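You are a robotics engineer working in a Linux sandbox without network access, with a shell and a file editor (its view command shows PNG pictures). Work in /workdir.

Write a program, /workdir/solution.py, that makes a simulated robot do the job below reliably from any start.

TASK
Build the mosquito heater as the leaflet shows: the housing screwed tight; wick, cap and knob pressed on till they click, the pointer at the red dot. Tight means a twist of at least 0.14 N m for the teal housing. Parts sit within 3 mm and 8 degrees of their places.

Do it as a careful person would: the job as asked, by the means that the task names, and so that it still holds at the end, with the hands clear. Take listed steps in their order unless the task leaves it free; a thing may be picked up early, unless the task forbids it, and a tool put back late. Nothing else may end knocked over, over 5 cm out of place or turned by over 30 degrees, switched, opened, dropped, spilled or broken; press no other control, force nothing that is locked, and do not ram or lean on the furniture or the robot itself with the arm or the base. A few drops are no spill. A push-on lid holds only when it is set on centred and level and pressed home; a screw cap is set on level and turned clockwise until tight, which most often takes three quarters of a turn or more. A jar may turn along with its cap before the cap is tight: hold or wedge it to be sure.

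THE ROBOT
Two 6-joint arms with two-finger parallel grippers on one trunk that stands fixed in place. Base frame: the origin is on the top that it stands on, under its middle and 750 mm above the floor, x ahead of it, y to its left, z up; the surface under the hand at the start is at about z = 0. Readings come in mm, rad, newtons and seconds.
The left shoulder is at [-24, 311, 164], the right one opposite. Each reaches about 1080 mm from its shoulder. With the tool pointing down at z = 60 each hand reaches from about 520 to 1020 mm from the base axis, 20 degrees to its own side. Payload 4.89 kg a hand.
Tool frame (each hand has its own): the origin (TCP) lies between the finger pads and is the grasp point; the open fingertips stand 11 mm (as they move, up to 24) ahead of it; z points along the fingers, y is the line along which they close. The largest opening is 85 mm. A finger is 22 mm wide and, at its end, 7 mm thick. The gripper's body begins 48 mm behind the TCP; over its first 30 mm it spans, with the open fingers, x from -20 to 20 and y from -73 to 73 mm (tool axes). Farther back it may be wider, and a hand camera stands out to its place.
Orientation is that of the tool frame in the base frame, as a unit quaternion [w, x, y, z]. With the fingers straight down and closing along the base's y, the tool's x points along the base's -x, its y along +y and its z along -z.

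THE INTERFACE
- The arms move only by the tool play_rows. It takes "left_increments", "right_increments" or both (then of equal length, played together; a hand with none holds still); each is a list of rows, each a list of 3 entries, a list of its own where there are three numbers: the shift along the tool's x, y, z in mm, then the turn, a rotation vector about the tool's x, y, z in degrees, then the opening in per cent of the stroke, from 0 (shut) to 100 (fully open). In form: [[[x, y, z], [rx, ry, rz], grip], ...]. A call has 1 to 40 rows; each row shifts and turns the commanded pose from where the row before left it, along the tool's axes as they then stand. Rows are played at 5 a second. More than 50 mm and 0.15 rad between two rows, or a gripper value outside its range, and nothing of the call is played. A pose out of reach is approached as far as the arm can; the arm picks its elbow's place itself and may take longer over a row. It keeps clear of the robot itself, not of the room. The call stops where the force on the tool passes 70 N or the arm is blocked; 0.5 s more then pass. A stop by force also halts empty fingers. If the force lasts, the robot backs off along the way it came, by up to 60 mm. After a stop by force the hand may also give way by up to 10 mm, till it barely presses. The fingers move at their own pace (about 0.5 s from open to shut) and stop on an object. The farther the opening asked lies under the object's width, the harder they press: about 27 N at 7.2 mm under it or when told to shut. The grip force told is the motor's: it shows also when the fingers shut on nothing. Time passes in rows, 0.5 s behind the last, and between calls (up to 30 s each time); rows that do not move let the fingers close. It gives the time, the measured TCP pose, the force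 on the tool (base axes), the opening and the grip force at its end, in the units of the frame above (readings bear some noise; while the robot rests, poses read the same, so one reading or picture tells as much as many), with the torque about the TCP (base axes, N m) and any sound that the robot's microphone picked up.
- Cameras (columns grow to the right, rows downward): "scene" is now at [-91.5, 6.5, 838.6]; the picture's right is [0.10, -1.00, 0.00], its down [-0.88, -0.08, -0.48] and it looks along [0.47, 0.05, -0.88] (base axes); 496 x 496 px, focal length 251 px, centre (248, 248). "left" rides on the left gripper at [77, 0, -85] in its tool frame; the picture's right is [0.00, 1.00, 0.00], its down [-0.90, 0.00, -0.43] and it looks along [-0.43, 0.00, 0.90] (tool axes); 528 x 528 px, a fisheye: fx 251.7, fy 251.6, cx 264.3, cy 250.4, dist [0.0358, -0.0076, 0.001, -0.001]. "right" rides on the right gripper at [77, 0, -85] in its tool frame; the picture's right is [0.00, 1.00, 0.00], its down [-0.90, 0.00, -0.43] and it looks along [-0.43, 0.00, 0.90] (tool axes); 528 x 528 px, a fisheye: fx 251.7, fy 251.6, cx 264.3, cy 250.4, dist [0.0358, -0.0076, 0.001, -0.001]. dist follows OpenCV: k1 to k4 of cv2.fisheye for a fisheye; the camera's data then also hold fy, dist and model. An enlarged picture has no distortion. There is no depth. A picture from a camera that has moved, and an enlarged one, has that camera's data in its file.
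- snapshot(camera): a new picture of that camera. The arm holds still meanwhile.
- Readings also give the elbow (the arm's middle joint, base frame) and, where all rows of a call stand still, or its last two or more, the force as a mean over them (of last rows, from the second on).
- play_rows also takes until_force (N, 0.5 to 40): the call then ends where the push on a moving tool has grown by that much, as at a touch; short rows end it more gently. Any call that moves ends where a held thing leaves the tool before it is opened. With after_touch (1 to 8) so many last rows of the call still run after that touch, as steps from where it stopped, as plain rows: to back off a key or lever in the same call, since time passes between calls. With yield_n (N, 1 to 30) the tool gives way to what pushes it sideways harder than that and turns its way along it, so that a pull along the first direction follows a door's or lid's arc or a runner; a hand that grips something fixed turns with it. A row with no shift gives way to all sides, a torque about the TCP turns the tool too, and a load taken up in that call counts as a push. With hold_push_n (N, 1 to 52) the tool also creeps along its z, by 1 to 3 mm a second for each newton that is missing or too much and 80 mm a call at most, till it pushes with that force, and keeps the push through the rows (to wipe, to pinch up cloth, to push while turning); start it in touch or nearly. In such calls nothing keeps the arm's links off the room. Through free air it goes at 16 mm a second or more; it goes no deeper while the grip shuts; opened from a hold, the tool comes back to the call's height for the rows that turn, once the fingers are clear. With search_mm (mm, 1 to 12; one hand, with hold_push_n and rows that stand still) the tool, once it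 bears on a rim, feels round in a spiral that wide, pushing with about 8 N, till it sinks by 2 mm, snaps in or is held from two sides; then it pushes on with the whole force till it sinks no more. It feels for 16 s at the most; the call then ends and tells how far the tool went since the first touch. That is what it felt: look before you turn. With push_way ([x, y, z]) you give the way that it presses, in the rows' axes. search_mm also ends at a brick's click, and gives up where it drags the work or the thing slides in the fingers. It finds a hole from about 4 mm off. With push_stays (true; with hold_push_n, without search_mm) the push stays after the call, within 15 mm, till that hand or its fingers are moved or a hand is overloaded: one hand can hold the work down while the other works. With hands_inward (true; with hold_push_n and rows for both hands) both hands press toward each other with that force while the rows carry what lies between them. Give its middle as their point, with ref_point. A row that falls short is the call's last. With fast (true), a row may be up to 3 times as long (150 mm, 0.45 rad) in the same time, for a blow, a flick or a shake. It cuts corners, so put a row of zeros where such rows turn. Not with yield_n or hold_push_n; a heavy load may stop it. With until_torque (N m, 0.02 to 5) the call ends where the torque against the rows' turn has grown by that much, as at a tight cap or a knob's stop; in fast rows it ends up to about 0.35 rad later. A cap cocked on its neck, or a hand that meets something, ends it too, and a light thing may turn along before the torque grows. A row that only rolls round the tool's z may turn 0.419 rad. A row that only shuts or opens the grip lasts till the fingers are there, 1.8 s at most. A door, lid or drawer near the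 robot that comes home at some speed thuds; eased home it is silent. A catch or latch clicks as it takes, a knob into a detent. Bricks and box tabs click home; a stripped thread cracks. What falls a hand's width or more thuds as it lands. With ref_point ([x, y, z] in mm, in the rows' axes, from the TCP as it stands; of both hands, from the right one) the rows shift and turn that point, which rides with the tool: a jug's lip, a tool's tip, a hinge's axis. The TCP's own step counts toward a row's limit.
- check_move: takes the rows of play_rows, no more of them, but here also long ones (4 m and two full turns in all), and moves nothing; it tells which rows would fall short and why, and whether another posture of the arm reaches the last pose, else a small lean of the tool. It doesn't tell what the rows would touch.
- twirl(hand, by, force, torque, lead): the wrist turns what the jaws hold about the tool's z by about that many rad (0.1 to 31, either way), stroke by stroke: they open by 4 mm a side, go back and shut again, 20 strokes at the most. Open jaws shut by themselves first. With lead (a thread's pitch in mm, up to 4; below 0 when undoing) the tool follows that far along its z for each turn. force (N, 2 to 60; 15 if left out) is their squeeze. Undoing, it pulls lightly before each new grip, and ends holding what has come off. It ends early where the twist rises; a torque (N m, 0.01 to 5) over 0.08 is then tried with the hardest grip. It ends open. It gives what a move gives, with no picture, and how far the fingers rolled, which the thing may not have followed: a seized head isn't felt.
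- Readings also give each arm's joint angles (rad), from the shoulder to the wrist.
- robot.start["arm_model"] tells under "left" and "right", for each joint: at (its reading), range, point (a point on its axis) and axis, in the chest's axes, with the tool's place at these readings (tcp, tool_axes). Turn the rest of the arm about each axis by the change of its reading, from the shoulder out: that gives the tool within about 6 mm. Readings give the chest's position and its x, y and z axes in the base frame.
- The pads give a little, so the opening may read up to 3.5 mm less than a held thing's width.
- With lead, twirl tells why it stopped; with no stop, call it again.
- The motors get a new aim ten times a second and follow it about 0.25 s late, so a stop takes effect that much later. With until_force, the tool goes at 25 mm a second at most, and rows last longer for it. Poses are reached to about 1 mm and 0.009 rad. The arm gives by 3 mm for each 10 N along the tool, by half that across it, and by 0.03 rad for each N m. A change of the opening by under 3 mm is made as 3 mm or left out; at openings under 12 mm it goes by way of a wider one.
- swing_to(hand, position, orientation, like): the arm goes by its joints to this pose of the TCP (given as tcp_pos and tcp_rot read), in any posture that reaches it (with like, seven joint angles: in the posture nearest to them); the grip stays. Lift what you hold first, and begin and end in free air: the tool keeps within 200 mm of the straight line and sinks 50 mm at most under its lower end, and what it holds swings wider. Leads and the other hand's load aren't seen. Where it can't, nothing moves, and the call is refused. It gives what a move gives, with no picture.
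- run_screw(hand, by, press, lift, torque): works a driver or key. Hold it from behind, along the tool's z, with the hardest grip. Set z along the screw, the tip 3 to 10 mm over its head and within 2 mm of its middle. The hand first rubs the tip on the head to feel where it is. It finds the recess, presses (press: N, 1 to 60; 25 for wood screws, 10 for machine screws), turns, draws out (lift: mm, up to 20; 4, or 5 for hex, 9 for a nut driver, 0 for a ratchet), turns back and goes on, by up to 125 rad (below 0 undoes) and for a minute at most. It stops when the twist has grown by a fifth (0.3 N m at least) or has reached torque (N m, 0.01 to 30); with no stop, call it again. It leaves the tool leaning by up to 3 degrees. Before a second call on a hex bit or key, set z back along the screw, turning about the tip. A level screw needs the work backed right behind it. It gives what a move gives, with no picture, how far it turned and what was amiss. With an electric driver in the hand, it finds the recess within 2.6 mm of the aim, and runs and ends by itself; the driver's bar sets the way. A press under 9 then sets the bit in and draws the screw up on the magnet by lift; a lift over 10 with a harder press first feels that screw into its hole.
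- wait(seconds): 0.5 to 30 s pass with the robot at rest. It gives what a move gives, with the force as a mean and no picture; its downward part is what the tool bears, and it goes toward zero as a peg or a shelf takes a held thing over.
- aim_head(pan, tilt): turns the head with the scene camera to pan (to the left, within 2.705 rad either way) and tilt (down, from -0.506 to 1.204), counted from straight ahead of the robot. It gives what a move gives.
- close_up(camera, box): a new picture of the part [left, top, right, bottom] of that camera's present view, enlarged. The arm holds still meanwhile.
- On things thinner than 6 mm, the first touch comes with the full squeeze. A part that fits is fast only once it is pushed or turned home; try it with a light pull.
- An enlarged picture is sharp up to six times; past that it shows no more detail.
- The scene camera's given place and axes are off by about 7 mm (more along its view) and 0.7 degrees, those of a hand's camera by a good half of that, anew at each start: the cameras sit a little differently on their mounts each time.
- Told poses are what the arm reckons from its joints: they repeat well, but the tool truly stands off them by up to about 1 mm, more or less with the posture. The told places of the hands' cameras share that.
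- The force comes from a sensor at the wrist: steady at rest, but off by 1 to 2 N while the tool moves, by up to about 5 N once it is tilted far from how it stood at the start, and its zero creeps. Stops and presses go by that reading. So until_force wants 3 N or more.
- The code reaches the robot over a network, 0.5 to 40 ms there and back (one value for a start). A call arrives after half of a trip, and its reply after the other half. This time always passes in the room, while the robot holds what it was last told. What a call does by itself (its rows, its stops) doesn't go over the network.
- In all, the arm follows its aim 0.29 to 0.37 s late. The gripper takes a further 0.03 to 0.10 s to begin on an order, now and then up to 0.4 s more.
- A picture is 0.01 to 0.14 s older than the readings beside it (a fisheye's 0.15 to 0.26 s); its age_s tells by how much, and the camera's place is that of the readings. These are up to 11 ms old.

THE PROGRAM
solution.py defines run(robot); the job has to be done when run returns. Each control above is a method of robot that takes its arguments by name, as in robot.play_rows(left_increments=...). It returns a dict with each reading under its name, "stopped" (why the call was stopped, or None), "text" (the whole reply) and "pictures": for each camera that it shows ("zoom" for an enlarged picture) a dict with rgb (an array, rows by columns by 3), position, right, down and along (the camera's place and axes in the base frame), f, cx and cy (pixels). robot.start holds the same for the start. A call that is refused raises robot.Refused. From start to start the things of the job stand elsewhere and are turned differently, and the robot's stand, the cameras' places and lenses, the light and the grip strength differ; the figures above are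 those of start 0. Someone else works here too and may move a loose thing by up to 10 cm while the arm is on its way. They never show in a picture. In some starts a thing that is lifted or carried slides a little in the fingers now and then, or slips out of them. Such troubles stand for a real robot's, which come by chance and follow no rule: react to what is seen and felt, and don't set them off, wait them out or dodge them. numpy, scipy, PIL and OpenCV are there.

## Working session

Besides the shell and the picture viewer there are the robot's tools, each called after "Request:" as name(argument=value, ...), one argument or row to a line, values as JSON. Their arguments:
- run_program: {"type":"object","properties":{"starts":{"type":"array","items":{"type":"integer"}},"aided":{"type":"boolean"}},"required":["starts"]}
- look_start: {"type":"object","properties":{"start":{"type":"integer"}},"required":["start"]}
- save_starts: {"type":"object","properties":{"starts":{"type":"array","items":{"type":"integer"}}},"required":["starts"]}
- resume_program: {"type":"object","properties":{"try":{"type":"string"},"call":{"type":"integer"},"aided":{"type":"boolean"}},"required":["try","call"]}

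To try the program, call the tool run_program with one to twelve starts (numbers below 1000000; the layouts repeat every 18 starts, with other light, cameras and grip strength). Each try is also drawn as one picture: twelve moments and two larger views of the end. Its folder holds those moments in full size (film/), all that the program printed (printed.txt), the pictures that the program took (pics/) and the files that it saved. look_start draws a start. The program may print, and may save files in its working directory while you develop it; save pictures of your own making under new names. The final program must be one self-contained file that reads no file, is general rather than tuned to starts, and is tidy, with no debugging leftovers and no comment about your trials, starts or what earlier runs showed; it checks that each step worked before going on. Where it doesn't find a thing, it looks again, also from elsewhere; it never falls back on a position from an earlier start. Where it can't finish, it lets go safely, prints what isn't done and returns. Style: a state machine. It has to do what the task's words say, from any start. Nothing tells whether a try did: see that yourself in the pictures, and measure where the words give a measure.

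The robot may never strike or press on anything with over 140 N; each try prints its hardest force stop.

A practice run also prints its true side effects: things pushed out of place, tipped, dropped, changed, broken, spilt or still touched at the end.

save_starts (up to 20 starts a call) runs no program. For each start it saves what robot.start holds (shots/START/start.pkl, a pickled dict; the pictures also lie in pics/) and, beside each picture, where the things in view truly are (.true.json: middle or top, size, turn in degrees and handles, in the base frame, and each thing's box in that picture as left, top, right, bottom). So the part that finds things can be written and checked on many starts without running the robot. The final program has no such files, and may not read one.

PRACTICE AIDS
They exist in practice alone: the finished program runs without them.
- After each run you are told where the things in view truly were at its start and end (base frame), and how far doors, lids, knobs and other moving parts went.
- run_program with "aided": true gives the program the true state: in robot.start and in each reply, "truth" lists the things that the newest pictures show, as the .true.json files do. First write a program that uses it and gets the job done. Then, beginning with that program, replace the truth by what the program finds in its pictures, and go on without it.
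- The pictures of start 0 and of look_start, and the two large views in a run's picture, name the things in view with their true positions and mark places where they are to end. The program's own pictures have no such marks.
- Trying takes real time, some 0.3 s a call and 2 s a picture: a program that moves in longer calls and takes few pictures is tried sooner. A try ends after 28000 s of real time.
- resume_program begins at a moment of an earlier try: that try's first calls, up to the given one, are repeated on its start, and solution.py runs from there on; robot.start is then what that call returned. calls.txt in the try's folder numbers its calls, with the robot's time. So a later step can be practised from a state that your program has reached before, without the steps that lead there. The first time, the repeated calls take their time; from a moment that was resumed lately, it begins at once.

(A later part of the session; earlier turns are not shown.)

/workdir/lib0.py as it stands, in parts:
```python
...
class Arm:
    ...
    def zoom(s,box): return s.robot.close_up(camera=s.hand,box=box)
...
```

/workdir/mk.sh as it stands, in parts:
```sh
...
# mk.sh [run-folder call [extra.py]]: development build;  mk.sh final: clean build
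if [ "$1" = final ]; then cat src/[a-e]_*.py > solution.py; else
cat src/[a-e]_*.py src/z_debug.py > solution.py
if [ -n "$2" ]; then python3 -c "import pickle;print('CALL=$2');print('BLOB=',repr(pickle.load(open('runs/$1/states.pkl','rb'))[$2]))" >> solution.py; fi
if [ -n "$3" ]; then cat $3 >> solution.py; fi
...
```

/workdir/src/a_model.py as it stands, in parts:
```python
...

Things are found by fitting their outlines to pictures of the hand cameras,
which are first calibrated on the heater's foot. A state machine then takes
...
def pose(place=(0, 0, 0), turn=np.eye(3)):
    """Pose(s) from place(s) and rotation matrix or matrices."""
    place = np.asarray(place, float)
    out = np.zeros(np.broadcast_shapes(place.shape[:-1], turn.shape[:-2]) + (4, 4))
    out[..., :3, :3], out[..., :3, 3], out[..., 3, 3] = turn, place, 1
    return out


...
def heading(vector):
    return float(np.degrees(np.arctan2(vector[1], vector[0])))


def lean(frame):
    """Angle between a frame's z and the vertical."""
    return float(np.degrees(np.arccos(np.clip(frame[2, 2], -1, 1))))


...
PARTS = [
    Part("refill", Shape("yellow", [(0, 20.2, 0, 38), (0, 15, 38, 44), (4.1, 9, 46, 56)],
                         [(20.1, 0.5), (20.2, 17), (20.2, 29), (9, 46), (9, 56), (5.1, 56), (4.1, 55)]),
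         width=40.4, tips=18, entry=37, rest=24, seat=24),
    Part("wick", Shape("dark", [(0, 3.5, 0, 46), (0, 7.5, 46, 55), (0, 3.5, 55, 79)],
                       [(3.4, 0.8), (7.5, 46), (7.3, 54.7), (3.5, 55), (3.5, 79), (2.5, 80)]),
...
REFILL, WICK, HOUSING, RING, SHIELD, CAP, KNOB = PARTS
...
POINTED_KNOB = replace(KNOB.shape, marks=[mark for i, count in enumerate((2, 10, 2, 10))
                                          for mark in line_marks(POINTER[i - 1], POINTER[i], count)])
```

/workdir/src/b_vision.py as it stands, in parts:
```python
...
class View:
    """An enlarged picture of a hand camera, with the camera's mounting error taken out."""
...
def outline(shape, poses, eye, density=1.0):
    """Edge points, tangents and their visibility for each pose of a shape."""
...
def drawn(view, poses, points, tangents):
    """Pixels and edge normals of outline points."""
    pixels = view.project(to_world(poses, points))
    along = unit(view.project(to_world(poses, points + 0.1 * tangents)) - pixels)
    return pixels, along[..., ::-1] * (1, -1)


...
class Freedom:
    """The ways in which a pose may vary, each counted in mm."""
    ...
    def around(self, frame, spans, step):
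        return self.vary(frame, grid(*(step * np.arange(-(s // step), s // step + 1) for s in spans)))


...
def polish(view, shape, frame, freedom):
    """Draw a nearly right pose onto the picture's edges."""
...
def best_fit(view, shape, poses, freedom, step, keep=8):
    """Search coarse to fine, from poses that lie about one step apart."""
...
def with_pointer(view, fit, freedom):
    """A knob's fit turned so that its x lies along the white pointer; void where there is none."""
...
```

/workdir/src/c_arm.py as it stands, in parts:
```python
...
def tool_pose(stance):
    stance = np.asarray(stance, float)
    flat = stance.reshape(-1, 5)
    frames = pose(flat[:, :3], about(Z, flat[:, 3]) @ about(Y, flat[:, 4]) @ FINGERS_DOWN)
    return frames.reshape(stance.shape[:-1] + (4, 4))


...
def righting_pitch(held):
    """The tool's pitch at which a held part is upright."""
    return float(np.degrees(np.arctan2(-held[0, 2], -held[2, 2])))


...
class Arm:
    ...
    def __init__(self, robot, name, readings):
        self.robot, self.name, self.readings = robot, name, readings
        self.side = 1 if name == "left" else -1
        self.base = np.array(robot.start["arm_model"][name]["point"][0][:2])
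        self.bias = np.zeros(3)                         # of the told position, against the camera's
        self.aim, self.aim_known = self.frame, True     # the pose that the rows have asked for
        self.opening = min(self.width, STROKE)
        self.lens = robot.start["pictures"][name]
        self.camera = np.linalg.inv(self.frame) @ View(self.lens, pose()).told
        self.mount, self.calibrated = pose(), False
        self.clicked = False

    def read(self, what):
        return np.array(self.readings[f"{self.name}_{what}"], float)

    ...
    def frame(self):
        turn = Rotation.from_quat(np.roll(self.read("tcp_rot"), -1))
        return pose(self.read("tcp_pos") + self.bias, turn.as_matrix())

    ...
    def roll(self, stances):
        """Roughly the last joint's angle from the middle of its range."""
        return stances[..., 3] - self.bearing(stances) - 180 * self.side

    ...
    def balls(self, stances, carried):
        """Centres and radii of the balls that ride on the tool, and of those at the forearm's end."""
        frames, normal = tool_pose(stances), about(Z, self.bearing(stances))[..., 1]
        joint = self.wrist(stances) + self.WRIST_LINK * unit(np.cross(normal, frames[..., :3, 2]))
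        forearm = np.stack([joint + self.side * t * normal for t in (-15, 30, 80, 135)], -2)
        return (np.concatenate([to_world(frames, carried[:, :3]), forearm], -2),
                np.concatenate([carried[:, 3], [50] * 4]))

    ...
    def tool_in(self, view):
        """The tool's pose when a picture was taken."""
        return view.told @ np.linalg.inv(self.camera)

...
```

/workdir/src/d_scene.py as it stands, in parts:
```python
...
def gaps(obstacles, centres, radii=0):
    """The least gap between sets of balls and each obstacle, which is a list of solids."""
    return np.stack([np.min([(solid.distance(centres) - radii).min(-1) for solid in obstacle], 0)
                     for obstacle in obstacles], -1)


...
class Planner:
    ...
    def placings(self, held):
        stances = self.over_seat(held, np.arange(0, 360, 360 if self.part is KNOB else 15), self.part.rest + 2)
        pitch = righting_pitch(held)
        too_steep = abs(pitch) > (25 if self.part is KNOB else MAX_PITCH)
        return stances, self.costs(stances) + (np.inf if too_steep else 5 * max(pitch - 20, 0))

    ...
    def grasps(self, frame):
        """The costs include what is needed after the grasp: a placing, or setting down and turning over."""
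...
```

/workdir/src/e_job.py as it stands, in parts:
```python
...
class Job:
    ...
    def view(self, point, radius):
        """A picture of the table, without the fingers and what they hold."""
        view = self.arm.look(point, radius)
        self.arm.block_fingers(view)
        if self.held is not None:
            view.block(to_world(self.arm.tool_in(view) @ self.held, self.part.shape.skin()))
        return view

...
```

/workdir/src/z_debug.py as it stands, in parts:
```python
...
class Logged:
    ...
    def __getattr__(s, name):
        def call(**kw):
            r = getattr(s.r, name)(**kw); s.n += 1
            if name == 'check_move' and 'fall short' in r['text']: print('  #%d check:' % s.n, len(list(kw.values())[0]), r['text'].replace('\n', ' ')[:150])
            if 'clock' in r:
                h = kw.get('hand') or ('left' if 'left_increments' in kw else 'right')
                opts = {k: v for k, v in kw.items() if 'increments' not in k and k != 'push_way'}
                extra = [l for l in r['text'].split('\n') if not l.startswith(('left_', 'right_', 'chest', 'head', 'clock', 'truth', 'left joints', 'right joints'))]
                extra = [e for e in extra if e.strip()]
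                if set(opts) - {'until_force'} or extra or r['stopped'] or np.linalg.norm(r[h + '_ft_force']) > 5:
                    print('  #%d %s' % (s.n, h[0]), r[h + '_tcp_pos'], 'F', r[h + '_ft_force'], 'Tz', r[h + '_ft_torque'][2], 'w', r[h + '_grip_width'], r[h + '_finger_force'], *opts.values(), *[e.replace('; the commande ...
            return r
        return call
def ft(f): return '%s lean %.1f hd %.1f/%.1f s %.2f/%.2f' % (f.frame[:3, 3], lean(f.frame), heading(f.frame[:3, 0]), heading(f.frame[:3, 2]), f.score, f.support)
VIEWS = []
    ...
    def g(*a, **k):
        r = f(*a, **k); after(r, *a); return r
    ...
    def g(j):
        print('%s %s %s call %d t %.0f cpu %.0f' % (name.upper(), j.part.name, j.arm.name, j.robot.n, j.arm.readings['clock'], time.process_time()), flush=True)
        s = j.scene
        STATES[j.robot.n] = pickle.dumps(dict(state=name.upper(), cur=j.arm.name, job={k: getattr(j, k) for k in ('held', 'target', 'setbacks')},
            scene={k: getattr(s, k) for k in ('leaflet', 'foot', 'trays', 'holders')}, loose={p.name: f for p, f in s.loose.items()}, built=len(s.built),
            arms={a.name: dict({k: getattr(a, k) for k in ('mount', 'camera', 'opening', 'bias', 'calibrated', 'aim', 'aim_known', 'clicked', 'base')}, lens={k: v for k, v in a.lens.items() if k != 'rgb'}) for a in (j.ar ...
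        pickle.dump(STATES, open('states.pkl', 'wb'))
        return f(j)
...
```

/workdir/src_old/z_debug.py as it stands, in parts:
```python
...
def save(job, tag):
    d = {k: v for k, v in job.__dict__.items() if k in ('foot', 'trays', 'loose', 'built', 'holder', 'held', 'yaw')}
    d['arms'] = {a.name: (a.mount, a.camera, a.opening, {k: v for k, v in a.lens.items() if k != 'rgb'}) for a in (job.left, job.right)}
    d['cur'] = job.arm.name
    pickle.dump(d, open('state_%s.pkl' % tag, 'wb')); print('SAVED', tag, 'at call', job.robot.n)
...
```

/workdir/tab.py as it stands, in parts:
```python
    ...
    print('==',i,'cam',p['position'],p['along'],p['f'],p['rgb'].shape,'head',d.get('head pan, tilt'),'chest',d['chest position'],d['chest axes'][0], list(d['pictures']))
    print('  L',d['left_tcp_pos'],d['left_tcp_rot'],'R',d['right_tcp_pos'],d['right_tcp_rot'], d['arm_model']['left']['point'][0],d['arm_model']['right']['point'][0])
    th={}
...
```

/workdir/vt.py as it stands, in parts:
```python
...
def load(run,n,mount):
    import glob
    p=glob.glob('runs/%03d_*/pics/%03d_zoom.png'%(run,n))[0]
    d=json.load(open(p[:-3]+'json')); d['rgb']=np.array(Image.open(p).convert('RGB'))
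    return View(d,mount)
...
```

```bash
cd /workdir; head -290 runs/015_start1/printed.txt | cut -c1-200
```

```text
CHANGE_ARM refill left call 0 t 0 cpu 1
CALIBRATE refill right call 2 t 14 cpu 1
  v1 find_foot [134.99  47.65   0.94] lean 0.0 hd -96.0/0.0 s 0.70/0.92
  v2 find_foot [134.71  47.61   1.33] lean 0.0 hd -96.0/0.0 s 0.71/0.97
  v3 find_foot [135.15  47.48   1.13] lean 0.0 hd -96.0/0.0 s 0.69/0.97
  v4 find_foot [130.78  45.37   0.6 ] lean 0.0 hd -96.0/0.0 s 0.68/0.93
  v5 find_foot [128.69  49.48   0.7 ] lean 0.0 hd -95.9/0.0 s 0.72/0.97
  mount [-1.02  1.12  2.38] [-0.31 -0.01  0.25] cam [ 76.78  -0.04 -84.66] bias [-0.4   1.35  0.  ] [131.88  48.47   0.  ]
SURVEY refill right call 17 t 32 cpu 4
  v6 find_leaflet [210.02  -8.37   0.  ] lean 0.0 hd 0.1/0.0 s 0.70/0.96
  v7 find_tray [ 55.8  205.57   0.  ] lean 0.0 hd -14.3/0.0 s 0.64/0.94
  stock refill [ 26. 253.] 0.51 wick [  8. 180.] 0.33 housing [ 96. 220.] 0.65 cap [134.  42.] 0.33
  v8 find_tray [  72.2  -194.32    0.  ] lean 0.0 hd -2.7/0.0 s 0.72/1.00
  stock wick [ 160. -230.] 0.22 ring [  34. -156.] 0.70 shield [  30. -230.] 0.49 cap [ 109. -170.] 0.72 knob [ 105. -245.] 0.69
FIND refill right call 22 t 40 cpu 8
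  v9 find_tray [ 57.14 208.48   0.  ] lean 0.0 hd -14.2/0.0 s 0.64/0.99
  stock refill [ 27. 252.] 0.57 wick [  8. 179.] 0.37 housing [ 97. 219.] 0.58
  v10 loose refill [ 26.71 252.41   4.26] lean 0.0 hd 0.0/0.0 s 0.55/0.87
  v10 loose refill [ 26.53 252.46  55.98] lean 180.0 hd 180.0/0.0 s 0.40/0.67
APPROACH refill right call 27 t 49 cpu 10
  hover True [ 26.71 252.41  44.76 -45.     0.  ] 54 65
  v11 loose refill [ 27.63 252.05   4.86] lean 0.0 hd 0.0/0.0 s 0.55/0.91
GRASP refill right call 31 t 56 cpu 10
CARRY refill right call 35 t 64 cpu 10
  v12 held [-0.11  0.13 40.87] d [-0.03  0.13 -0.27] tilt -0.6 s 0.53/0.93 at [ 125.77 -190.82   24.53]
  hover True [131.57  48.61  66.87   0.    -0.59] 47 20
  v13 foot True [132.19  48.49   0.12] lean 0.0 hd -96.3/0.0 s 0.54/0.91
INSERT refill right call 39 t 69 cpu 11
  v14 held [-0.09  0.09 40.81] d [ 0.02 -0.05 -0.06] tilt -0.6 s 0.57/0.93 at [ 0.67  0.07 67.37]
  v15 foot True [132.6   48.74   0.61] lean 0.0 hd -96.3/0.0 s 0.58/0.95
  v16 held [ 0.03  0.09 40.78] d [ 0.12  0.   -0.02] tilt -0.6 s 0.55/0.93 at [ 0.24  0.28 44.21]
  #46 r [133.0, 47.4, 75.5] F [0.2, -0.5, 0.8] Tz 0.0 w 39.9 25.6 4.0 stopped in row 7 (right hand): touch
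  v17 held [ 0.25  0.08 40.83] d [ 0.23 -0.01  0.05] tilt -0.3 s 0.55/0.92 at [-0.67  0.07 34.07]
  #48 r [135.7, 48.5, 64.6] F [-3.6, 2.0, 6.6] Tz 0.03 w 39.9 25.5 8 3 the right tool went since the first touch: [2.7, 1.0, -0.2]
  v18 held [ 0.06  0.1  40.6 ] d [-0.2   0.02 -0.24] tilt -0.9 s 0.53/0.89 at [-3.29 -0.8  23.5 ]
  rests at [-3.29 -0.8  23.5 ] 24.105520806959092
INSPECT refill right call 50 t 97 cpu 13
  v19 loose refill [135.66  49.45  23.62] lean 0.0 hd 173.7/0.0 s 0.62/0.87
FIND wick right call 53 t 101 cpu 13
  v20 find_tray [ 57.21 208.4    0.  ] lean 0.0 hd -14.2/0.0 s 0.64/1.00
  stock wick [  9. 179.] 0.39 housing [ 97. 219.] 0.56
  v21 loose wick [  8.29 179.34   7.43] lean 0.0 hd 0.0/0.0 s 0.43/0.68
  v21 loose wick [  7.16 179.35  94.09] lean 176.9 hd -180.0/-168.8 s 0.33/0.56
  v22 loose wick [-43.27 225.74  10.5 ] lean 90.0 hd 86.3/-84.8 s 0.32/0.49
  v22 loose wick [-32.62 146.47   6.16] lean 94.1 hd 95.5/95.5 s 0.12/0.26
  v23 loose wick [  3.61 178.99  89.57] lean 177.8 hd -180.0/-179.1 s 0.32/0.52
  v23 loose wick [  4.65 179.07   2.84] lean 0.0 hd 0.0/180.0 s 0.40/0.70
APPROACH wick right call 60 t 106 cpu 22
  hover True [  8.29 179.34  88.85  -0.     0.  ] 21 84
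  v24 loose wick [  8.82 179.12   6.83] lean 0.0 hd 0.0/0.0 s 0.42/0.70
GRASP wick right call 64 t 119 cpu 23
CARRY wick right call 68 t 129 cpu 23
  v25 held [ 4.16  0.17 91.16] d [4.37 0.17 9.89] tilt 11.4 s 0.49/0.81 at [ 133.38 -115.68   56.83]
  hover True [146.52  48.91 128.79   0.    11.39] 41 22
  v26 foot True [134.74  49.42  -1.18] lean 0.0 hd -103.6/0.0 s 0.64/0.86
INSERT wick right call 72 t 133 cpu 24
  v27 held [ 0.87  0.13 79.95] d [ -3.29  -0.04 -11.2 ] tilt -0.0 s 0.46/0.72 at [  3.22   1.16 123.36]
  v28 foot True [134.9   49.51  -0.99] lean 0.0 hd -103.7/0.0 s 0.59/0.88
  v29 held [ 0.85  0.1  80.15] d [-0.02 -0.03  0.19] tilt 0.1 s 0.45/0.75 at [-0.03 -0.06 87.64]
  #79 r [134.8, 48.5, 114.9] F [0.8, 0.4, 2.1] Tz 0.01 w 6.7 25.3 4.0 stopped in row 37 (right hand): touch
  rests at [-0.28 -0.32 35.74] 34.75234491052362
PRESS wick right call 79 t 149 cpu 26
  #80 r [135.0, 49.0, 114.6] F [0.5, -0.6, 11.1] Tz 0.01 w 6.7 25.6 12
  #81 r [135.0, 48.6, 114.0] F [0.4, -1.2, 16.3] Tz 0.0 w 6.7 24.7 18 heard: snap
INSPECT wick right call 81 t 152 cpu 26
  v30 loose wick [135.07  49.55  33.22] lean 0.0 hd 166.3/0.0 s 0.44/0.83
FIND housing right call 85 t 157 cpu 26
  v31 find_tray [ 57.08 207.64   0.  ] lean 0.0 hd -14.1/0.0 s 0.66/1.00
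  stock housing [ 97. 219.] 0.55
  v32 loose housing [ 96.4  218.94   4.66] lean 0.0 hd 0.0/0.0 s 0.61/0.98
  v32 loose housing [ 96.46 218.89  75.52] lean 179.8 hd -180.0/157.1 s 0.50/0.91
APPROACH housing right call 90 t 161 cpu 28
  hover True [ 96.4  218.94  70.01  -0.     0.  ] 0 109
  v33 loose housing [ 96.84 218.97   5.38] lean 0.0 hd 0.0/0.0 s 0.56/0.95
GRASP housing right call 94 t 167 cpu 28
CARRY housing right call 98 t 175 cpu 28
  v34 held [ 0.54  0.04 66.1 ] d [0.2  0.04 0.17] tilt -0.1 s 0.54/0.91 at [  76.82 -155.77   25.69]
  hover True [134.26  49.55  97.61   0.    -0.09] 0 22
  v35 foot True [134.72  49.33  -0.59] lean 0.0 hd -103.5/0.0 s 0.55/0.86
INSERT housing right call 102 t 179 cpu 29
  v36 held [ 0.53  0.06 66.07] d [-0.01  0.03 -0.03] tilt -0.2 s 0.55/0.95 at [ -0.57  -1.13 143.72]
  v37 foot True [134.65  49.7   -0.37] lean 0.0 hd -103.4/0.0 s 0.55/0.89
  v38 held [ 0.53  0.08 66.06] d [-0.01  0.01 -0.  ] tilt -0.2 s 0.55/0.94 at [ -0.2    0.08 121.5 ]
  #109 r [134.6, 49.0, 96.5] F [1.3, -0.6, 1.9] Tz 0.02 w 57.1 25.4 4.0 stopped in row 16 (right hand): touch
  rests at [ 0.19 -0.55 30.8 ] 30.43518782583145
SCREW housing right call 109 t 193 cpu 31
  v39 loose housing [135.17  50.24  30.61] lean 0.0 hd 0.0/0.0 s 0.54/0.94
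  #115 r [135.6, 48.3, 96.8] F [-0.9, -2.3, 9.0] Tz 0.0 w 57.1 25.5 10
  #116 r [135.2, 48.4, 95.2] F [-0.1, -1.7, 9.2] Tz 0.04 w 57.1 24.9 10 0.1
  v40 loose housing [134.76  49.88  28.81] lean 0.0 hd 0.0/0.0 s 0.56/0.91
  #123 r [135.5, 48.0, 94.5] F [-0.6, -4.1, 9.4] Tz 0.01 w 57.1 25.7 10
  #124 r [135.7, 48.0, 92.7] F [-0.4, -3.2, 8.7] Tz 0.04 w 57.1 26.1 10 0.1
  v41 loose housing [134.61  49.45  27.27] lean 0.0 hd 0.0/0.0 s 0.57/0.90
  #131 r [134.3, 48.8, 91.4] F [-0.7, -2.2, 8.7] Tz -0.01 w 57.1 25.9 10
  #132 r [135.8, 49.0, 90.0] F [1.5, -2.5, 8.1] Tz 0.03 w 57.1 25.9 10 0.1
  v42 loose housing [134.16  50.36  25.77] lean 0.0 hd 0.0/0.0 s 0.56/0.90
  #139 r [133.4, 47.9, 90.5] F [-0.8, -3.1, 9.0] Tz -0.01 w 57.1 26.3 10
  #140 r [134.8, 48.5, 89.1] F [0.8, -0.4, 0.9] Tz -0.03 w 57.1 25.5 10 0.1 stopped in row 30 (right hand): the torque grew by the amount asked; the commanded pose is now the measured one
  #141 r [134.9, 48.6, 89.0] F [-1.4, -4.8, 17.1] Tz -0.06 w 57.1 25.9 16
  #142 r [135.0, 48.6, 88.9] F [-1.6, -5.6, 16.9] Tz 0.19 w 57.1 26.0 16
  #143 r [135.0, 48.7, 88.9] F [-1.7, -5.1, 16.7] Tz 0.14 w 57.1 25.5 16
  #144 r [135.0, 48.6, 88.9] F [-0.6, -4.1, 14.0] Tz 0.22 w 57.1 25.7 16
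  #145 r [135.0, 48.6, 88.9] F [-0.9, -4.7, 16.4] Tz 0.17 w 57.1 25.7 16
  #146 r [134.9, 48.6, 88.8] F [-0.8, -3.7, 13.9] Tz 0.23 w 57.1 25.2 16
  v43 loose housing [132.71  50.01  24.03] lean 0.0 hd 0.0/0.0 s 0.55/0.91
  #153 r [133.0, 48.1, 88.0] F [-1.0, -2.3, 8.3] Tz 0.0 w 57.1 25.8 10
  #154 r [132.8, 48.5, 88.1] F [0.4, 0.9, 0.5] Tz -0.09 w 57.1 25.6 10 0.1 stopped in row 2 (right hand): the torque grew by the amount asked; the commanded pose is now the measured one
  #155 r [132.9, 48.6, 88.0] F [-2.1, -4.2, 16.5] Tz -0.09 w 57.1 25.7 16
  #156 r [132.4, 49.3, 88.2] F [-1.7, -2.4, 16.4] Tz 0.36 w 57.1 25.7 16
INSPECT housing right call 156 t 288 cpu 32
  v44 loose housing [132.89  50.39  24.33] lean 0.0 hd 166.6/0.0 s 0.58/0.93
FIND ring right call 160 t 294 cpu 32
CHANGE_ARM ring right call 160 t 294 cpu 32
CALIBRATE ring left call 162 t 304 cpu 32
  v45 find_foot [132.13  47.59  -5.21] lean 0.0 hd -105.0/0.0 s 0.53/0.91
  v46 find_foot [131.99  48.15  -5.39] lean 0.0 hd -104.8/0.0 s 0.61/0.91
  v47 find_foot [131.49  47.96  -4.99] lean 0.0 hd -104.8/0.0 s 0.58/0.93
  v48 find_foot [133.49  46.43  -5.59] lean 0.0 hd -105.0/0.0 s 0.55/0.86
  v49 find_foot [134.92  48.55  -5.53] lean 0.0 hd -105.6/0.0 s 0.60/0.87
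  mount [-0.43 -0.27 -5.32] [-0.36  0.07 -0.33] cam [ 76.77  -0.11 -84.38] bias [-1.18 -0.53  0.  ] [133.07  48.25   0.  ]
FIND ring left call 177 t 332 cpu 52
  v50 find_tray [  73.72 -200.22    0.  ] lean 0.0 hd -2.7/0.0 s 0.67/1.00
  stock ring [  35. -158.] 0.66 shield [  32. -233.] 0.64 cap [ 110. -172.] 0.76 knob [ 106. -247.] 0.64
  v51 loose ring [  35.57 -158.2     4.92] lean 0.0 hd 0.0/0.0 s 0.65/0.92
  v51 loose ring [  35.51 -158.19   19.82] lean 180.0 hd 180.0/0.0 s 0.66/0.98
APPROACH ring left call 182 t 346 cpu 55
  hover True [  29.46 -161.69   31.64   30.    -32.  ] 3329 58
  v52 loose ring [  37.61 -150.97   18.89] lean 180.0 hd 180.0/0.0 s 0.00/0.00
ring, approach: it is not where it was seen
RECOVER ring left call 186 t 354 cpu 56
FIND ring left call 188 t 358 cpu 56
  v53 find_tray [  73.66 -200.25    0.  ] lean 0.0 hd -2.7/0.0 s 0.66/1.00
  stock ring [  65. -199.] 0.63 shield [  32. -233.] 0.64 cap [ 110. -172.] 0.76 knob [ 106. -247.] 0.65
  v54 loose ring [  65.7  -199.08    5.17] lean 0.0 hd 0.0/0.0 s 0.60/0.89
  v54 loose ring [  65.65 -199.09   20.1 ] lean 180.0 hd 180.0/0.0 s 0.59/0.97
APPROACH ring left call 193 t 363 cpu 59
  hover True [  65.7  -199.08   32.34   30.      0.  ] 229 50
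  v55 loose ring [  65.79 -198.63    5.48] lean 0.0 hd 0.0/0.0 s 0.59/0.96
GRASP ring left call 197 t 372 cpu 60
CARRY ring left call 201 t 379 cpu 60
  v56 held [-0.29 -0.29 27.27] d [-0.14 -0.29  0.05] tilt 0.0 s 0.63/0.96 at [  2.13 255.87  25.63]
  hover True [133.37  47.96 128.27   0.     0.01] 79 22
  v57 foot True [133.47  48.22   0.44] lean 0.0 hd -104.8/0.0 s 0.61/0.90
INSERT ring left call 205 t 385 cpu 61
  v58 held [-0.32 -0.29 27.29] d [-0.03 -0.01  0.03] tilt -0.0 s 0.61/0.94 at [  0.8    0.01 143.57]
  v59 foot True [133.34  48.06   0.53] lean 0.0 hd -104.8/0.0 s 0.57/0.92
  v60 held [-0.29 -0.29 27.25] d [ 0.04  0.   -0.04] tilt -0.0 s 0.61/0.95 at [  0.19  -0.31 122.01]
  #212 l [134.7, 48.5, 126.6] F [0.6, 0.7, 0.4] Tz 0.0 w 21.6 26.2 4.0 stopped in row 17 (left hand): touch
  rests at [ 0.14 -0.11 98.81] 99.34645733343984
INSPECT ring left call 212 t 396 cpu 63
  v61 loose ring [133.28  48.18  99.56] lean 0.0 hd 165.2/0.0 s 0.73/0.99
FIND shield left call 215 t 400 cpu 64
  v62 find_tray [  73.61 -200.34    0.  ] lean 0.0 hd -2.7/0.0 s 0.66/1.00
  stock shield [  32. -233.] 0.64 cap [ 110. -172.] 0.76 knob [ 106. -247.] 0.64
  v63 loose shield [  31.48 -233.36    4.06] lean 0.0 hd 0.0/0.0 s 0.67/0.89
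  v63 loose shield [  31.63 -233.33   22.23] lean 180.0 hd 180.0/0.0 s 0.61/0.94
APPROACH shield left call 220 t 405 cpu 67
  hover True [  31.48 -233.36   30.72   30.      0.  ] 320 106
  v64 loose shield [  31.91 -233.13    4.83] lean 0.0 hd 0.0/0.0 s 0.62/0.97
GRASP shield left call 224 t 414 cpu 68
CARRY shield left call 228 t 421 cpu 68
  v65 held [ 0.11 -0.24 26.52] d [ 0.07 -0.24 -0.66] tilt 0.1 s 0.58/0.94 at [ 26.56 297.65  24.95]
  hover True [133.27  47.82 128.05   0.     0.1 ] 154 22
  v66 foot True [133.28  48.27   0.06] lean 0.0 hd -104.8/0.0 s 0.57/0.91
INSERT shield left call 232 t 427 cpu 70
  v67 held [ 0.18 -0.25 26.48] d [ 0.07 -0.01 -0.04] tilt 0.2 s 0.68/0.95 at [ -0.92   0.26 144.96]
  v68 foot True [133.56  48.12   0.71] lean 0.0 hd -104.7/0.0 s 0.52/0.91
  v69 held [ 0.14 -0.25 26.51] d [-0.04  0.    0.03] tilt 0.1 s 0.67/0.98 at [  0.13  -0.85 122.37]
  #239 l [134.9, 48.3, 125.4] F [0.7, 0.3, 0.4] Tz 0.0 w 29.6 26.1 4.0 stopped in row 17 (left hand): touch
  rests at [-0.31  0.02 98.17] 98.88525751256113
INSPECT shield left call 239 t 440 cpu 72
  v70 loose shield [133.58  47.9   98.89] lean 0.0 hd 165.3/0.0 s 0.74/0.97
FIND cap left call 242 t 443 cpu 73
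  v71 find_tray [  73.63 -200.23    0.  ] lean 0.0 hd -2.7/0.0 s 0.66/1.00
  stock cap [ 110. -172.] 0.76 knob [ 106. -247.] 0.63
  v72 loose cap [ 110.05 -171.8     5.34] lean 0.0 hd 0.0/0.0 s 0.76/1.00
  v72 loose cap [ 111.31 -173.16   34.19] lean 177.1 hd -179.9/2.6 s 0.35/0.52
APPROACH cap left call 247 t 448 cpu 76
  hover True [ 110.05 -171.8    30.69   30.      0.  ] 138 103
  v73 loose cap [ 110.01 -172.04    5.26] lean 0.0 hd 0.0/0.0 s 0.66/0.96
GRASP cap left call 251 t 456 cpu 77
CARRY cap left call 255 t 464 cpu 77
  v74 held [ 0.26 -0.27 25.23] d [ 0.12 -0.27  0.1 ] tilt 0.1 s 0.65/0.99 at [-33.11 218.56  24.65]
  hover True [133.36  47.85 124.45   0.     0.13] 49 22
  v75 foot True [133.4   47.91   0.66] lean 0.0 hd -104.7/0.0 s 0.43/0.87
INSERT cap left call 259 t 469 cpu 79
  v76 held [ 0.31 -0.26 25.17] d [ 0.05  0.01 -0.06] tilt 0.2 s 0.72/1.00 at [  0.39   0.8  147.17]
  v77 foot True [133.48  48.28   0.8 ] lean 0.0 hd -104.7/0.0 s 0.44/0.93
  v78 held [ 0.33 -0.26 25.16] d [ 0.02  0.   -0.01] tilt 0.2 s 0.73/1.00 at [ -0.05  -0.07 124.94]
  #266 l [134.5, 48.6, 121.7] F [0.4, 0.6, 0.7] Tz 0.01 w 56.7 25.9 4.0 stopped in row 9 (left hand): touch
  rests at [-0.15 -0.1  95.74] 96.53726424429173
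PRESS cap left call 266 t 481 cpu 81
  #267 l [134.2, 48.5, 120.7] F [-0.8, 2.8, 8.1] Tz -0.01 w 56.7 26.2 12 heard: snap
INSPECT cap left call 267 t 483 cpu 81
  v79 loose cap [133.42  48.07  95.3 ] lean 0.0 hd 165.3/0.0 s 0.72/0.99
FIND knob left call 271 t 487 cpu 82
  v80 find_tray [  73.89 -200.21    0.  ] lean 0.0 hd -2.7/0.0 s 0.67/1.00
  stock knob [ 106. -247.] 0.65
  v81 loose knob [ 106.5  -247.05    4.76] lean 0.0 hd -112.4/0.0 s 0.76/0.98
  v81 loose knob [ 106.49 -247.12   17.49] lean 180.0 hd 180.0/0.0 s 0.61/0.87
APPROACH knob left call 276 t 492 cpu 84
  hover True [ 109.56 -245.29   32.72  210.    -16.  ] 426 101
  v82 loose knob [ 105.97 -247.06    7.15] lean 0.0 hd -112.8/0.0 s 0.72/0.99
GRASP knob left call 280 t 505 cpu 85
CARRY knob left call 284 t 512 cpu 85
  v83 held [-5.04 -0.32 27.8 ] d [-0.63 -0.32 -0.03] tilt -19.5 s 0.66/0.97 at [-49.03 218.2   26.  ]
  hover True [117.57 -26.73  57.69 126.35 -19.45] 148 1
  v84 foot True [133.18  48.07  -0.12] lean 0.0 hd -105.0/0.0 s 0.56/0.87
INSERT knob left call 288 t 517 cpu 87
  v85 held [-4.6  -0.31 26.33] d [ 0.43  0.   -1.47] tilt -23.7 s 0.61/0.92 at [ -0.08  -0.3  157.96]
  v86 foot True [133.42  47.97   0.19] lean 0.0 hd -104.9/0.0 s 0.48/0.84
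  v87 held [-4.49 -0.26 26.17] d [ 0.11  0.06 -0.15] tilt -23.5 s 0.55/0.87 at [-0.29 -0.44 55.85]
  #295 l [119.5, -27.7, 61.5] F [0.5, 1.0, -0.3] Tz 0.07 w 27.5 25.8 4.0 stopped in row 4 (left hand): touch
  v88 held [-4.42 -0.28 26.17] d [ 0.07 -0.02  0.  ] tilt -23.4 s 0.48/0.88 at [-0.25 -0.51 35.51]
  #297 l [119.0, -25.3, 53.7] F [-6.4, -1.7, 9.2] Tz 0.07 w 26.9 26.2 8 3 the left tool went since the first touch: [-0.2, 2.6, -1.3]
  v89 held [-5.07 -0.3  25.93] d [-0.65 -0.02 -0.24] tilt -26.1 s 0.66/0.99 at [-0.79 -3.77 28.08]
  rests at [-0.79 -3.77 28.08] 28.264113624793236
PRESS knob left call 299 t 551 cpu 90
  #300 l [120.3, -24.4, 52.6] F [-1.2, -1.0, 8.2] Tz 0.07 w 26.9 25.7 12 heard: snap
INSPECT knob left call 300 t 552 cpu 90
  v90 loose knob [115.53 -19.47  27.76] lean 0.0 hd 149.2/0.0 s 0.69/0.99
knob, inspect: it is not home
RECOVER knob left call 304 t 558 cpu 90
FIND knob left call 306 t 561 cpu 90
  stock knob [115. -21.] 0.66
  v92 loose knob [114.93 -21.05  21.72] lean 0.0 hd 146.3/0.0 s 0.70/0.86
  v92 loose knob [114.99 -20.77  36.07] lean 176.6 hd 179.8/-0.7 s 0.71/0.92
APPROACH knob left call 311 t 568 cpu 91
  hover False [117.57 -26.73  57.69 126.35 -19.45] inf 0
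CHANGE_ARM knob left call 312 t 571 cpu 91
FIND knob right call 314 t 581 cpu 91
  stock knob [115. -18.] 0.69
  v94 loose knob [114.16 -18.7   21.56] lean 0.0 hd 146.1/0.0 s 0.72/0.92
  v94 loose knob [113.56 -18.64  33.42] lean 180.0 hd 180.0/0.0 s 0.64/0.88
APPROACH knob right call 319 t 585 cpu 92
  hover False [117.57 -26.73  57.69 126.35 -19.45] inf 0
CHANGE_ARM knob right call 320 t 588 cpu 92
FIND knob left call 322 t 598 cpu 92
  stock knob [115. -20.] 0.68
  v96 loose knob [114.86 -20.89  21.38] lean 0.0 hd 146.3/0.0 s 0.70/0.86
  v96 loose knob [115.01 -20.53  36.14] lean 176.5 hd 179.7/11.6 s 0.72/0.92
APPROACH knob left call 327 t 603 cpu 93
  hover False [117.57 -26.73  57.69 126.35 -19.45] inf 0
CHANGE_ARM knob left call 328 t 605 cpu 94
FIND knob right call 330 t 616 cpu 94
  stock knob [115. -18.] 0.69
  v98 loose knob [113.96 -18.59  21.28] lean 0.0 hd 146.0/0.0 s 0.71/0.86
  v98 loose knob [113.41 -18.48  33.34] lean 180.0 hd 180.0/0.0 s 0.63/0.86
APPROACH knob right call 335 t 620 cpu 94
  hover False [117.57 -26.73  57.69 126.35 -19.45] inf 0
CHANGE_ARM knob right call 336 t 622 cpu 95
FIND knob left call 338 t 633 cpu 95
  stock knob [115. -21.] 0.66
  v100 loose knob [114.77 -21.02  21.51] lean 0.0 hd 146.3/0.0 s 0.72/0.86
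  v100 loose knob [113.88 -20.97  32.78] lean 180.0 hd 180.0/0.0 s 0.63/0.85
APPROACH knob left call 343 t 637 cpu 95
  hover False [117.57 -26.73  57.69 126.35 -19.45] inf 0
CHANGE_ARM knob left call 344 t 639 cpu 95
FIND knob right call 346 t 650 cpu 95
  stock knob [114. -18.] 0.70
  v102 loose knob [113.89 -18.6   21.7 ] lean 0.0 hd 146.0/0.0 s 0.70/0.92
  v102 loose knob [113.3  -18.5   33.65] lean 180.0 hd 180.0/0.0 s 0.63/0.88
APPROACH knob right call 351 t 654 cpu 96
  hover False [117.57 -26.73  57.69 126.35 -19.45] inf 0
CHANGE_ARM knob right call 352 t 657 cpu 96
FIND knob left call 354 t 667 cpu 96
  stock knob [115. -20.] 0.67
  v104 loose knob [114.98 -20.86  21.61] lean 0.0 hd 146.4/0.0 s 0.71/0.86
  v104 loose knob [115.15 -20.53  36.42] lean 176.4 hd 179.9/27.3 s 0.71/1.00
APPROACH knob left call 359 t 672 cpu 97
  hover False [117.57 -26.73  57.69 126.35 -19.45] inf 0
CHANGE_ARM knob left call 360 t 674 cpu 97
FIND knob right call 362 t 684 cpu 97
  stock knob [115. -18.] 0.70
  v106 loose knob [113.9  -18.74  21.03] lean 0.0 hd 146.0/0.0 s 0.70/0.91
  v106 loose knob [113.31 -18.63  33.  ] lean 180.0 hd 180.0/0.0 s 0.63/0.92
APPROACH knob right call 367 t 689 cpu 98
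  hover False [117.57 -26.73  57.69 126.35 -19.45] inf 0
CHANGE_ARM knob right call 368 t 691 cpu 98
FIND knob left call 370 t 701 cpu 98
  stock knob [115. -20.] 0.68
  v108 loose knob [114.77 -20.79  21.49] lean 0.0 hd 146.3/0.0 s 0.70/0.84
  v108 loose knob [114.93 -20.45  36.24] lean 176.4 hd 179.7/30.5 s 0.70/0.95
  v109 loose knob [117.43 -21.14  39.31] lean 96.7 hd -118.1/62.0 s 0.34/0.62
  v109 loose knob [123.91  -7.5   38.46] lean 78.5 hd 63.6/-116.1 s 0.37/0.64
  v110 loose knob [115.14 -20.58  36.6 ] lean 176.2 hd 180.0/34.1 s 0.71/0.95
  v110 loose knob [114.86 -20.89  21.5 ] lean 0.0 hd 146.3/-180.0 s 0.71/0.86
APPROACH knob left call 377 t 706 cpu 101
  hover False [117.57 -26.73  57.69 126.35 -19.45] inf 0
CHANGE_ARM knob left call 378 t 710 cpu 102
```

```bash
cd /workdir && cat > show.py <<'EOF'
import sys,glob
from PIL import Image
run=sys.argv[1]; fs=sorted(glob.glob('runs/%s*/pics/*zoom.png'%run),key=lambda p:int(p.split('/')[-1].split('_')[0]))
ims=[Image.open(fs[int(i)-1]).convert('RGB') for i in sys.argv[2:]]; n=min(len(ims),4); s=400
W=Image.new('RGB',(s*n,s*((len(ims)+n-1)//n)))
for i,im in enumerate(ims): W.paste(im.resize((s,s),Image.LANCZOS),(s*(i%n),s*(i//n)))
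W.save('/tmp/m.png'); print(len(fs))
EOF
python3 show.py 015 15 17 24 25 82 83 85 86 87 88 89 90; ls runs/015_start1/pics | head -4
```

```text
112
000_left.json
000_left.png
000_right.json
000_right.png
```

View /tmp/m.png

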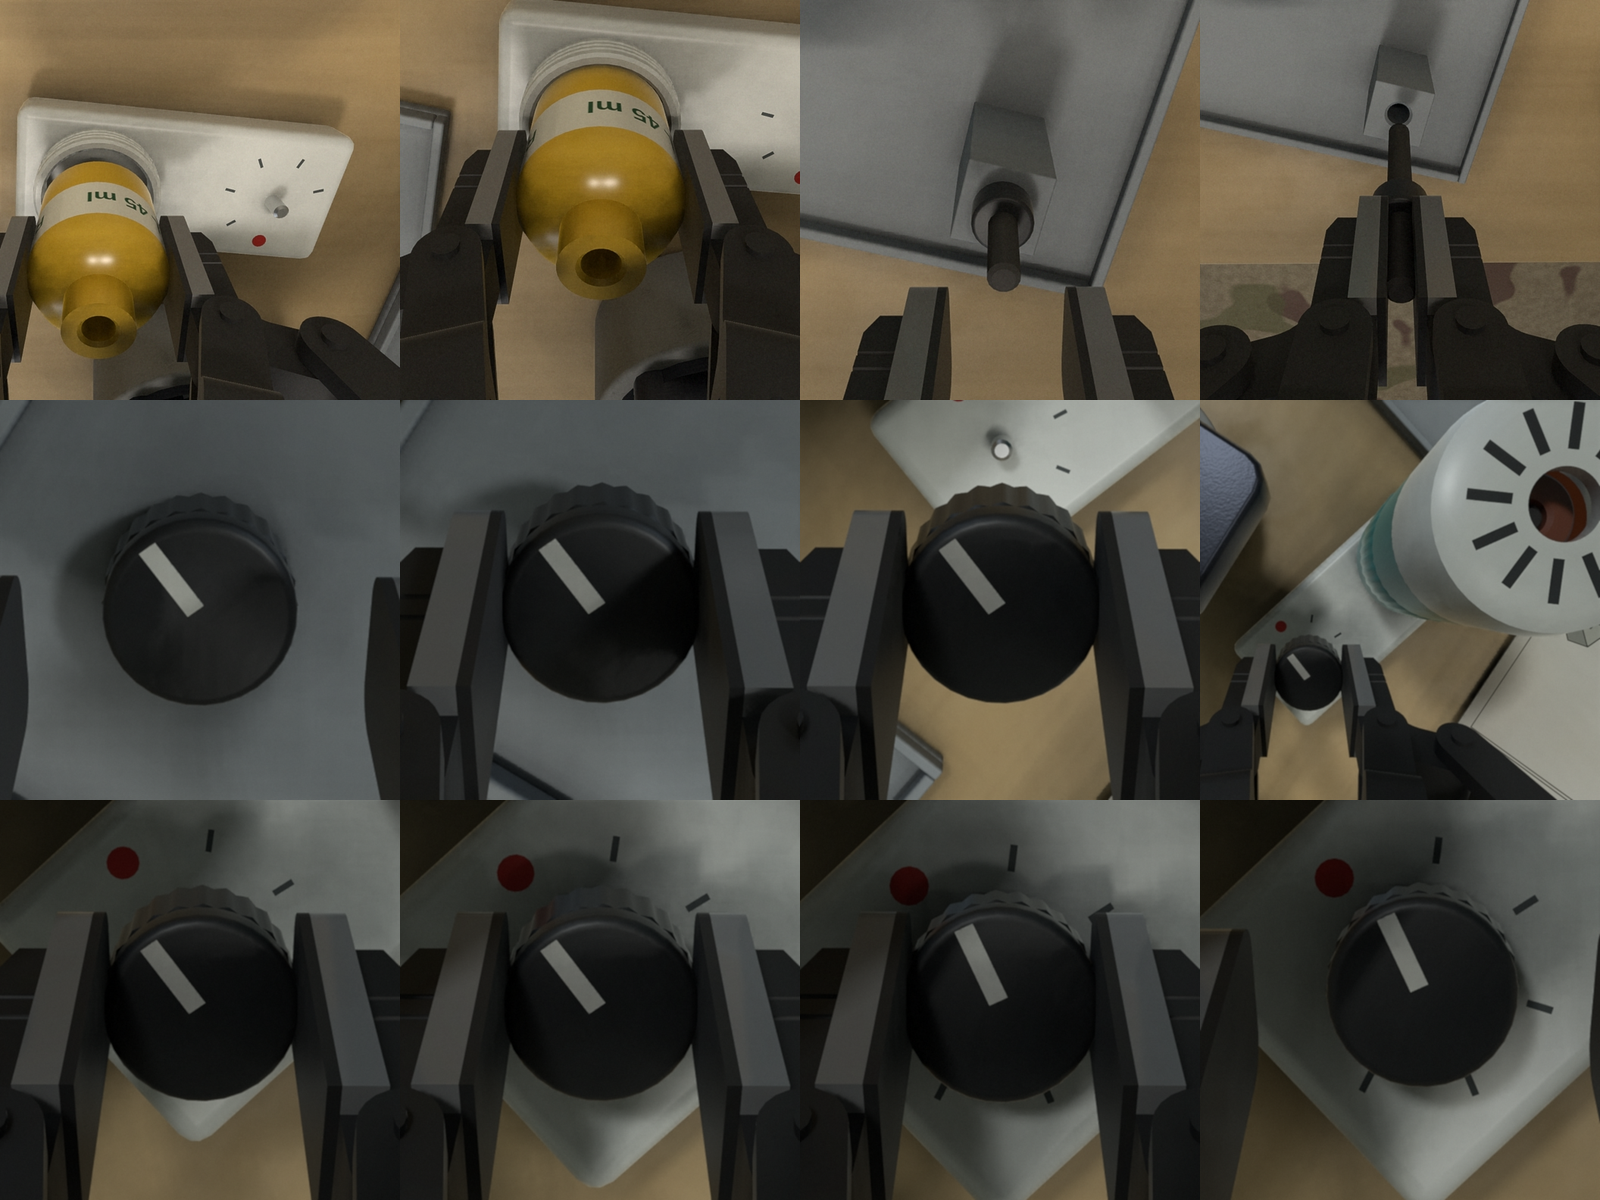

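```bash
cd /workdir && cat > off.py <<'EOF'
import pickle,glob,json,time,sys
exec(''.join(open(f).read() for f in sorted(glob.glob('src/[a-e]_*.py'))))
from PIL import Image
np.set_printoptions(precision=2,suppress=True,linewidth=170)
def folder(run): return glob.glob('runs/%s*'%run)[0]
def states(run): return {k:pickle.loads(v) for k,v in pickle.load(open(folder(run)+'/states.pkl','rb')).items()}
class Fake:
    Refused=KeyError
def job(run,call):
    d=states(run)[call]; r=Fake(); r.start={'arm_model':{h:{'point':[a['base']]} for h,a in d['arms'].items()},'pictures':{}}
    for h,a in d['arms'].items():
        a['lens']['rgb']=np.zeros((528,528,3)); r.start['pictures'][h]=a['lens']
        r.start.update({h+'_tcp_pos':a['aim'][:3,3]-a['bias'],h+'_tcp_rot':np.roll(Rotation.from_matrix(a['aim'][:3,:3]).as_quat(),1),h+'_grip_width':a['opening'] or PARTS[min(d['built'],6)].width})
    j=Job(r)
    for a in (j.arm,j.idle_arm): a.__dict__.update(d['arms'][a.name])
    if j.arm.name!=d['cur']: j.arm,j.idle_arm=j.idle_arm,j.arm
    j.__dict__.update(d['job']); j.scene.__dict__.update(d['scene'])
    j.scene.loose={p:d['loose'][p.name] for p in PARTS if p.name in d['loose']}; j.scene.built=PARTS[:d['built']]
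    return j
def vw(run,i,mount):
    p=sorted(glob.glob(folder(run)+'/pics/*zoom.png'),key=lambda p:int(p.split('/')[-1].split('_')[0]))[i-1]
    d=json.load(open(p[:-3]+'json')); d['rgb']=np.array(Image.open(p).convert('RGB')); return View(d,mount)
def overlay(view,shape,frame,k=2,col=(255,255,0),gamma=1):
    im=cv2.resize((255*(view.rgb/255)**gamma).astype(np.uint8),None,fx=k,fy=k,interpolation=cv2.INTER_CUBIC)
    p,t,v=outline(shape,frame[None],view.eye,3); px,_=drawn(view,frame,p[0],t[0])
    for x,y in px[v[0]]: cv2.circle(im,(int(round((x+.5)*k-.5)),int(round((y+.5)*k-.5))),1,col,-1)
    return im
def ft(f): return '%s lean %.1f hd %.1f/%.1f s %.2f/%.2f' % (f.frame[:3, 3], lean(f.frame), heading(f.frame[:3, 0]), heading(f.frame[:3, 2]), f.score, f.support)
def put(ims,n=3):
    ims=list(ims)+[ims[0]*0]*(-len(ims)%n)
    Image.fromarray(np.vstack([np.hstack(ims[i:i+n]) for i in range(0,len(ims),n)])).save('/tmp/m.png')
EOF
cat > /tmp/t.py <<'EOF'
exec(open('off.py').read())
j=job('015',276); fr=j.scene.loose[KNOB]; P=j.planner
s,c=P.grasps(fr)
for i in list(np.argsort(c)[:8])+[i for i in np.argsort(c) if s[i,4]==0][:8]:
    held=np.linalg.inv(tool_pose(s[i]))@fr; ps,pc=P.placings(held)
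    print(s[i,3:],'%.0f'%c[i],gaps(P.obstacles,*j.arm.balls(s[i:i+1],P.hand))[0].round(),ps[0,3:],pc,gaps(P.obstacles,*j.arm.balls(ps,P.hand))[0].round())
m=j.arm.mount
v=vw('015',82,m); F=Freedom((X,Y)); f=with_pointer(v,best_fit(v,KNOB.shape,F.around(pose((106,-247,5)),(3,3),1),F,1),F); print(ft(f))
ims=[overlay(v,POINTED_KNOB,f.frame,3,gamma=.5)[300:1250,300:1250]]
held=np.linalg.inv(tool_pose(job('015',280).target))@f.frame; print(held[:3,3],righting_pitch(held))
for n in (83,85,87):
    v=vw('015',n,m); T=j.arm.tool_in(v); g=T@held; F=Freedom(tuple(g[:3,:2].T),(g[:3,2],)); f=polish(v,POINTED_KNOB,g,F); print((np.linalg.inv(T)@f.frame)[:3,3],ft(f))
    if n==85: ims.append(overlay(v,POINTED_KNOB,f.frame,3,gamma=.5)[300:1250,300:1250])
j=job('015',68);m=j.arm.mount
v=vw('015',24,m); F=Freedom((X,Y)); f=best_fit(v,WICK.shape,F.around(pose((9,179,8)),(3,3),1),F,1); print(ft(f));ims.append(overlay(v,WICK.shape,f.frame,6,gamma=.5)[1400:2350,1130:2080])
held=np.linalg.inv(tool_pose(job('015',64).target))@f.frame; print(held[:3,3])
for n in (25,27,29):
    v=vw('015',n,m); T=j.arm.tool_in(v); g=T@held; F=Freedom(tuple(g[:3,:2].T)); f=polish(v,WICK.shape,g,F); print((np.linalg.inv(T)@f.frame)[:3,3],ft(f))
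    if n==25: ims.append(overlay(v,WICK.shape,f.frame,3,gamma=.5)[400:1350,300:1250])
put(ims,2)
EOF
python3 /tmp/t.py
```

```text
[210. -16.] 426 [  3. 121. 398.  49.  25. 278. 321.   7. 135.] [127.65 -16.  ] [134.49] [ 33.  12. 275. 233.  66. 106. 185.  72.   8.]
[210.  -8.] 478 [  3. 114. 411.  40.  49. 290. 331.   7. 140.] [127.65  -8.  ] [212.32] [ 33.   7. 239. 254.  69. 106. 166.  72.   4.]
[195. -16.] 562 [  3. 138. 416.  52.  22. 289. 340.   7. 133.] [112.65 -16.  ] [263.37] [ 33.   3. 281. 221.  65. 111. 184.  78.   8.]
[60.  0.] 1658 [  3. 111. 427.  35.  72. 285. 340.  13. 137.] [-22.35  -0.  ] [inf] [ 33.  16. 204. 251.  65.  98. 173.  66. -18.]
[75.  0.] 1664 [  3. 111. 427.  36.  66. 277. 340.  13. 131.] [-7.35  0.  ] [inf] [ 33.  23. 204. 251.  60.  97. 165.  66. -18.]
[90.  0.] 1664 [  3. 111. 427.  35.  65. 274. 332.  13. 132.] [7.65 0.  ] [inf] [ 33.  17. 204. 251.  60.  97. 160.  66. -16.]
[105.   0.] 1665 [  3. 111. 427.  38.  65. 278. 329.  13. 138.] [22.65  0.  ] [inf] [ 33.   5. 204. 256.  65.  99. 159.  67.  -3.]
[120.   0.] 1672 [  3. 111. 427.  44.  67. 288. 334.  12. 147.] [37.65  0.  ] [inf] [ 33.  -5. 204. 264.  74. 102. 159.  70.   8.]
[60.  0.] 1658 [  3. 111. 427.  35.  72. 285. 340.  13. 137.] [-22.35  -0.  ] [inf] [ 33.  16. 204. 251.  65.  98. 173.  66. -18.]
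[75.  0.] 1664 [  3. 111. 427.  36.  66. 277. 340.  13. 131.] [-7.35  0.  ] [inf] [ 33.  23. 204. 251.  60.  97. 165.  66. -18.]
[90.  0.] 1664 [  3. 111. 427.  35.  65. 274. 332.  13. 132.] [7.65 0.  ] [inf] [ 33.  17. 204. 251.  60.  97. 160.  66. -16.]
[105.   0.] 1665 [  3. 111. 427.  38.  65. 278. 329.  13. 138.] [22.65  0.  ] [inf] [ 33.   5. 204. 256.  65.  99. 159.  67.  -3.]
[120.   0.] 1672 [  3. 111. 427.  44.  67. 288. 334.  12. 147.] [37.65  0.  ] [inf] [ 33.  -5. 204. 264.  74. 102. 159.  70.   8.]
[45.  0.] 1687 [  3. 111. 427.  38.  72. 299. 340.   9. 148.] [-37.35  -0.  ] [inf] [ 33.  10. 204. 255.  74. 101. 179.  69. -16.]
[-45.   0.] 1703 [  3. 111. 427.  35.  71. 303. 340.   8. 143.] [232.65   0.  ] [inf] [ 33. -13. 204. 232.  72. 107. 161.  74.   8.]
[225.   0.] 1705 [  3. 111. 427.  16.  72. 303. 340.   9. 153.] [142.65   0.  ] [inf] [ 33.  10. 204. 255.  77. 101. 155.  69. -16.]
[ 106.55 -246.38    5.  ] lean 0.0 hd -111.7/0.0 s 0.67/0.94
[-5.72  0.31 29.68] -15.999999999999996
[-5.83  0.06 29.65] [ 106.3  -246.19   25.07] lean 0.2 hd -111.3/32.1 s 0.66/0.89
[-5.89  0.13 29.63] [114.47 -23.19 154.18] lean 3.6 hd 165.4/-51.1 s 0.64/0.90
[-5.95  0.08 29.62] [115.23 -22.77  52.54] lean 7.8 hd 161.0/-59.1 s 0.62/0.78
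[  9.44 179.12   8.  ] lean 0.0 hd 0.0/0.0 s 0.42/0.76
[ 0.62 -0.   80.25]
[ 0.65  0.16 80.25] [  9.17 178.64  68.66] lean 0.2 hd -0.0/8.8 s 0.44/0.76
[ 0.67  0.17 80.25] [130.84  49.39 122.21] lean 11.6 hd -0.1/-1.1 s 0.45/0.70
[ 0.64  0.15 80.25] [134.5   49.71  86.76] lean 0.1 hd -0.1/-41.0 s 0.44/0.74
```

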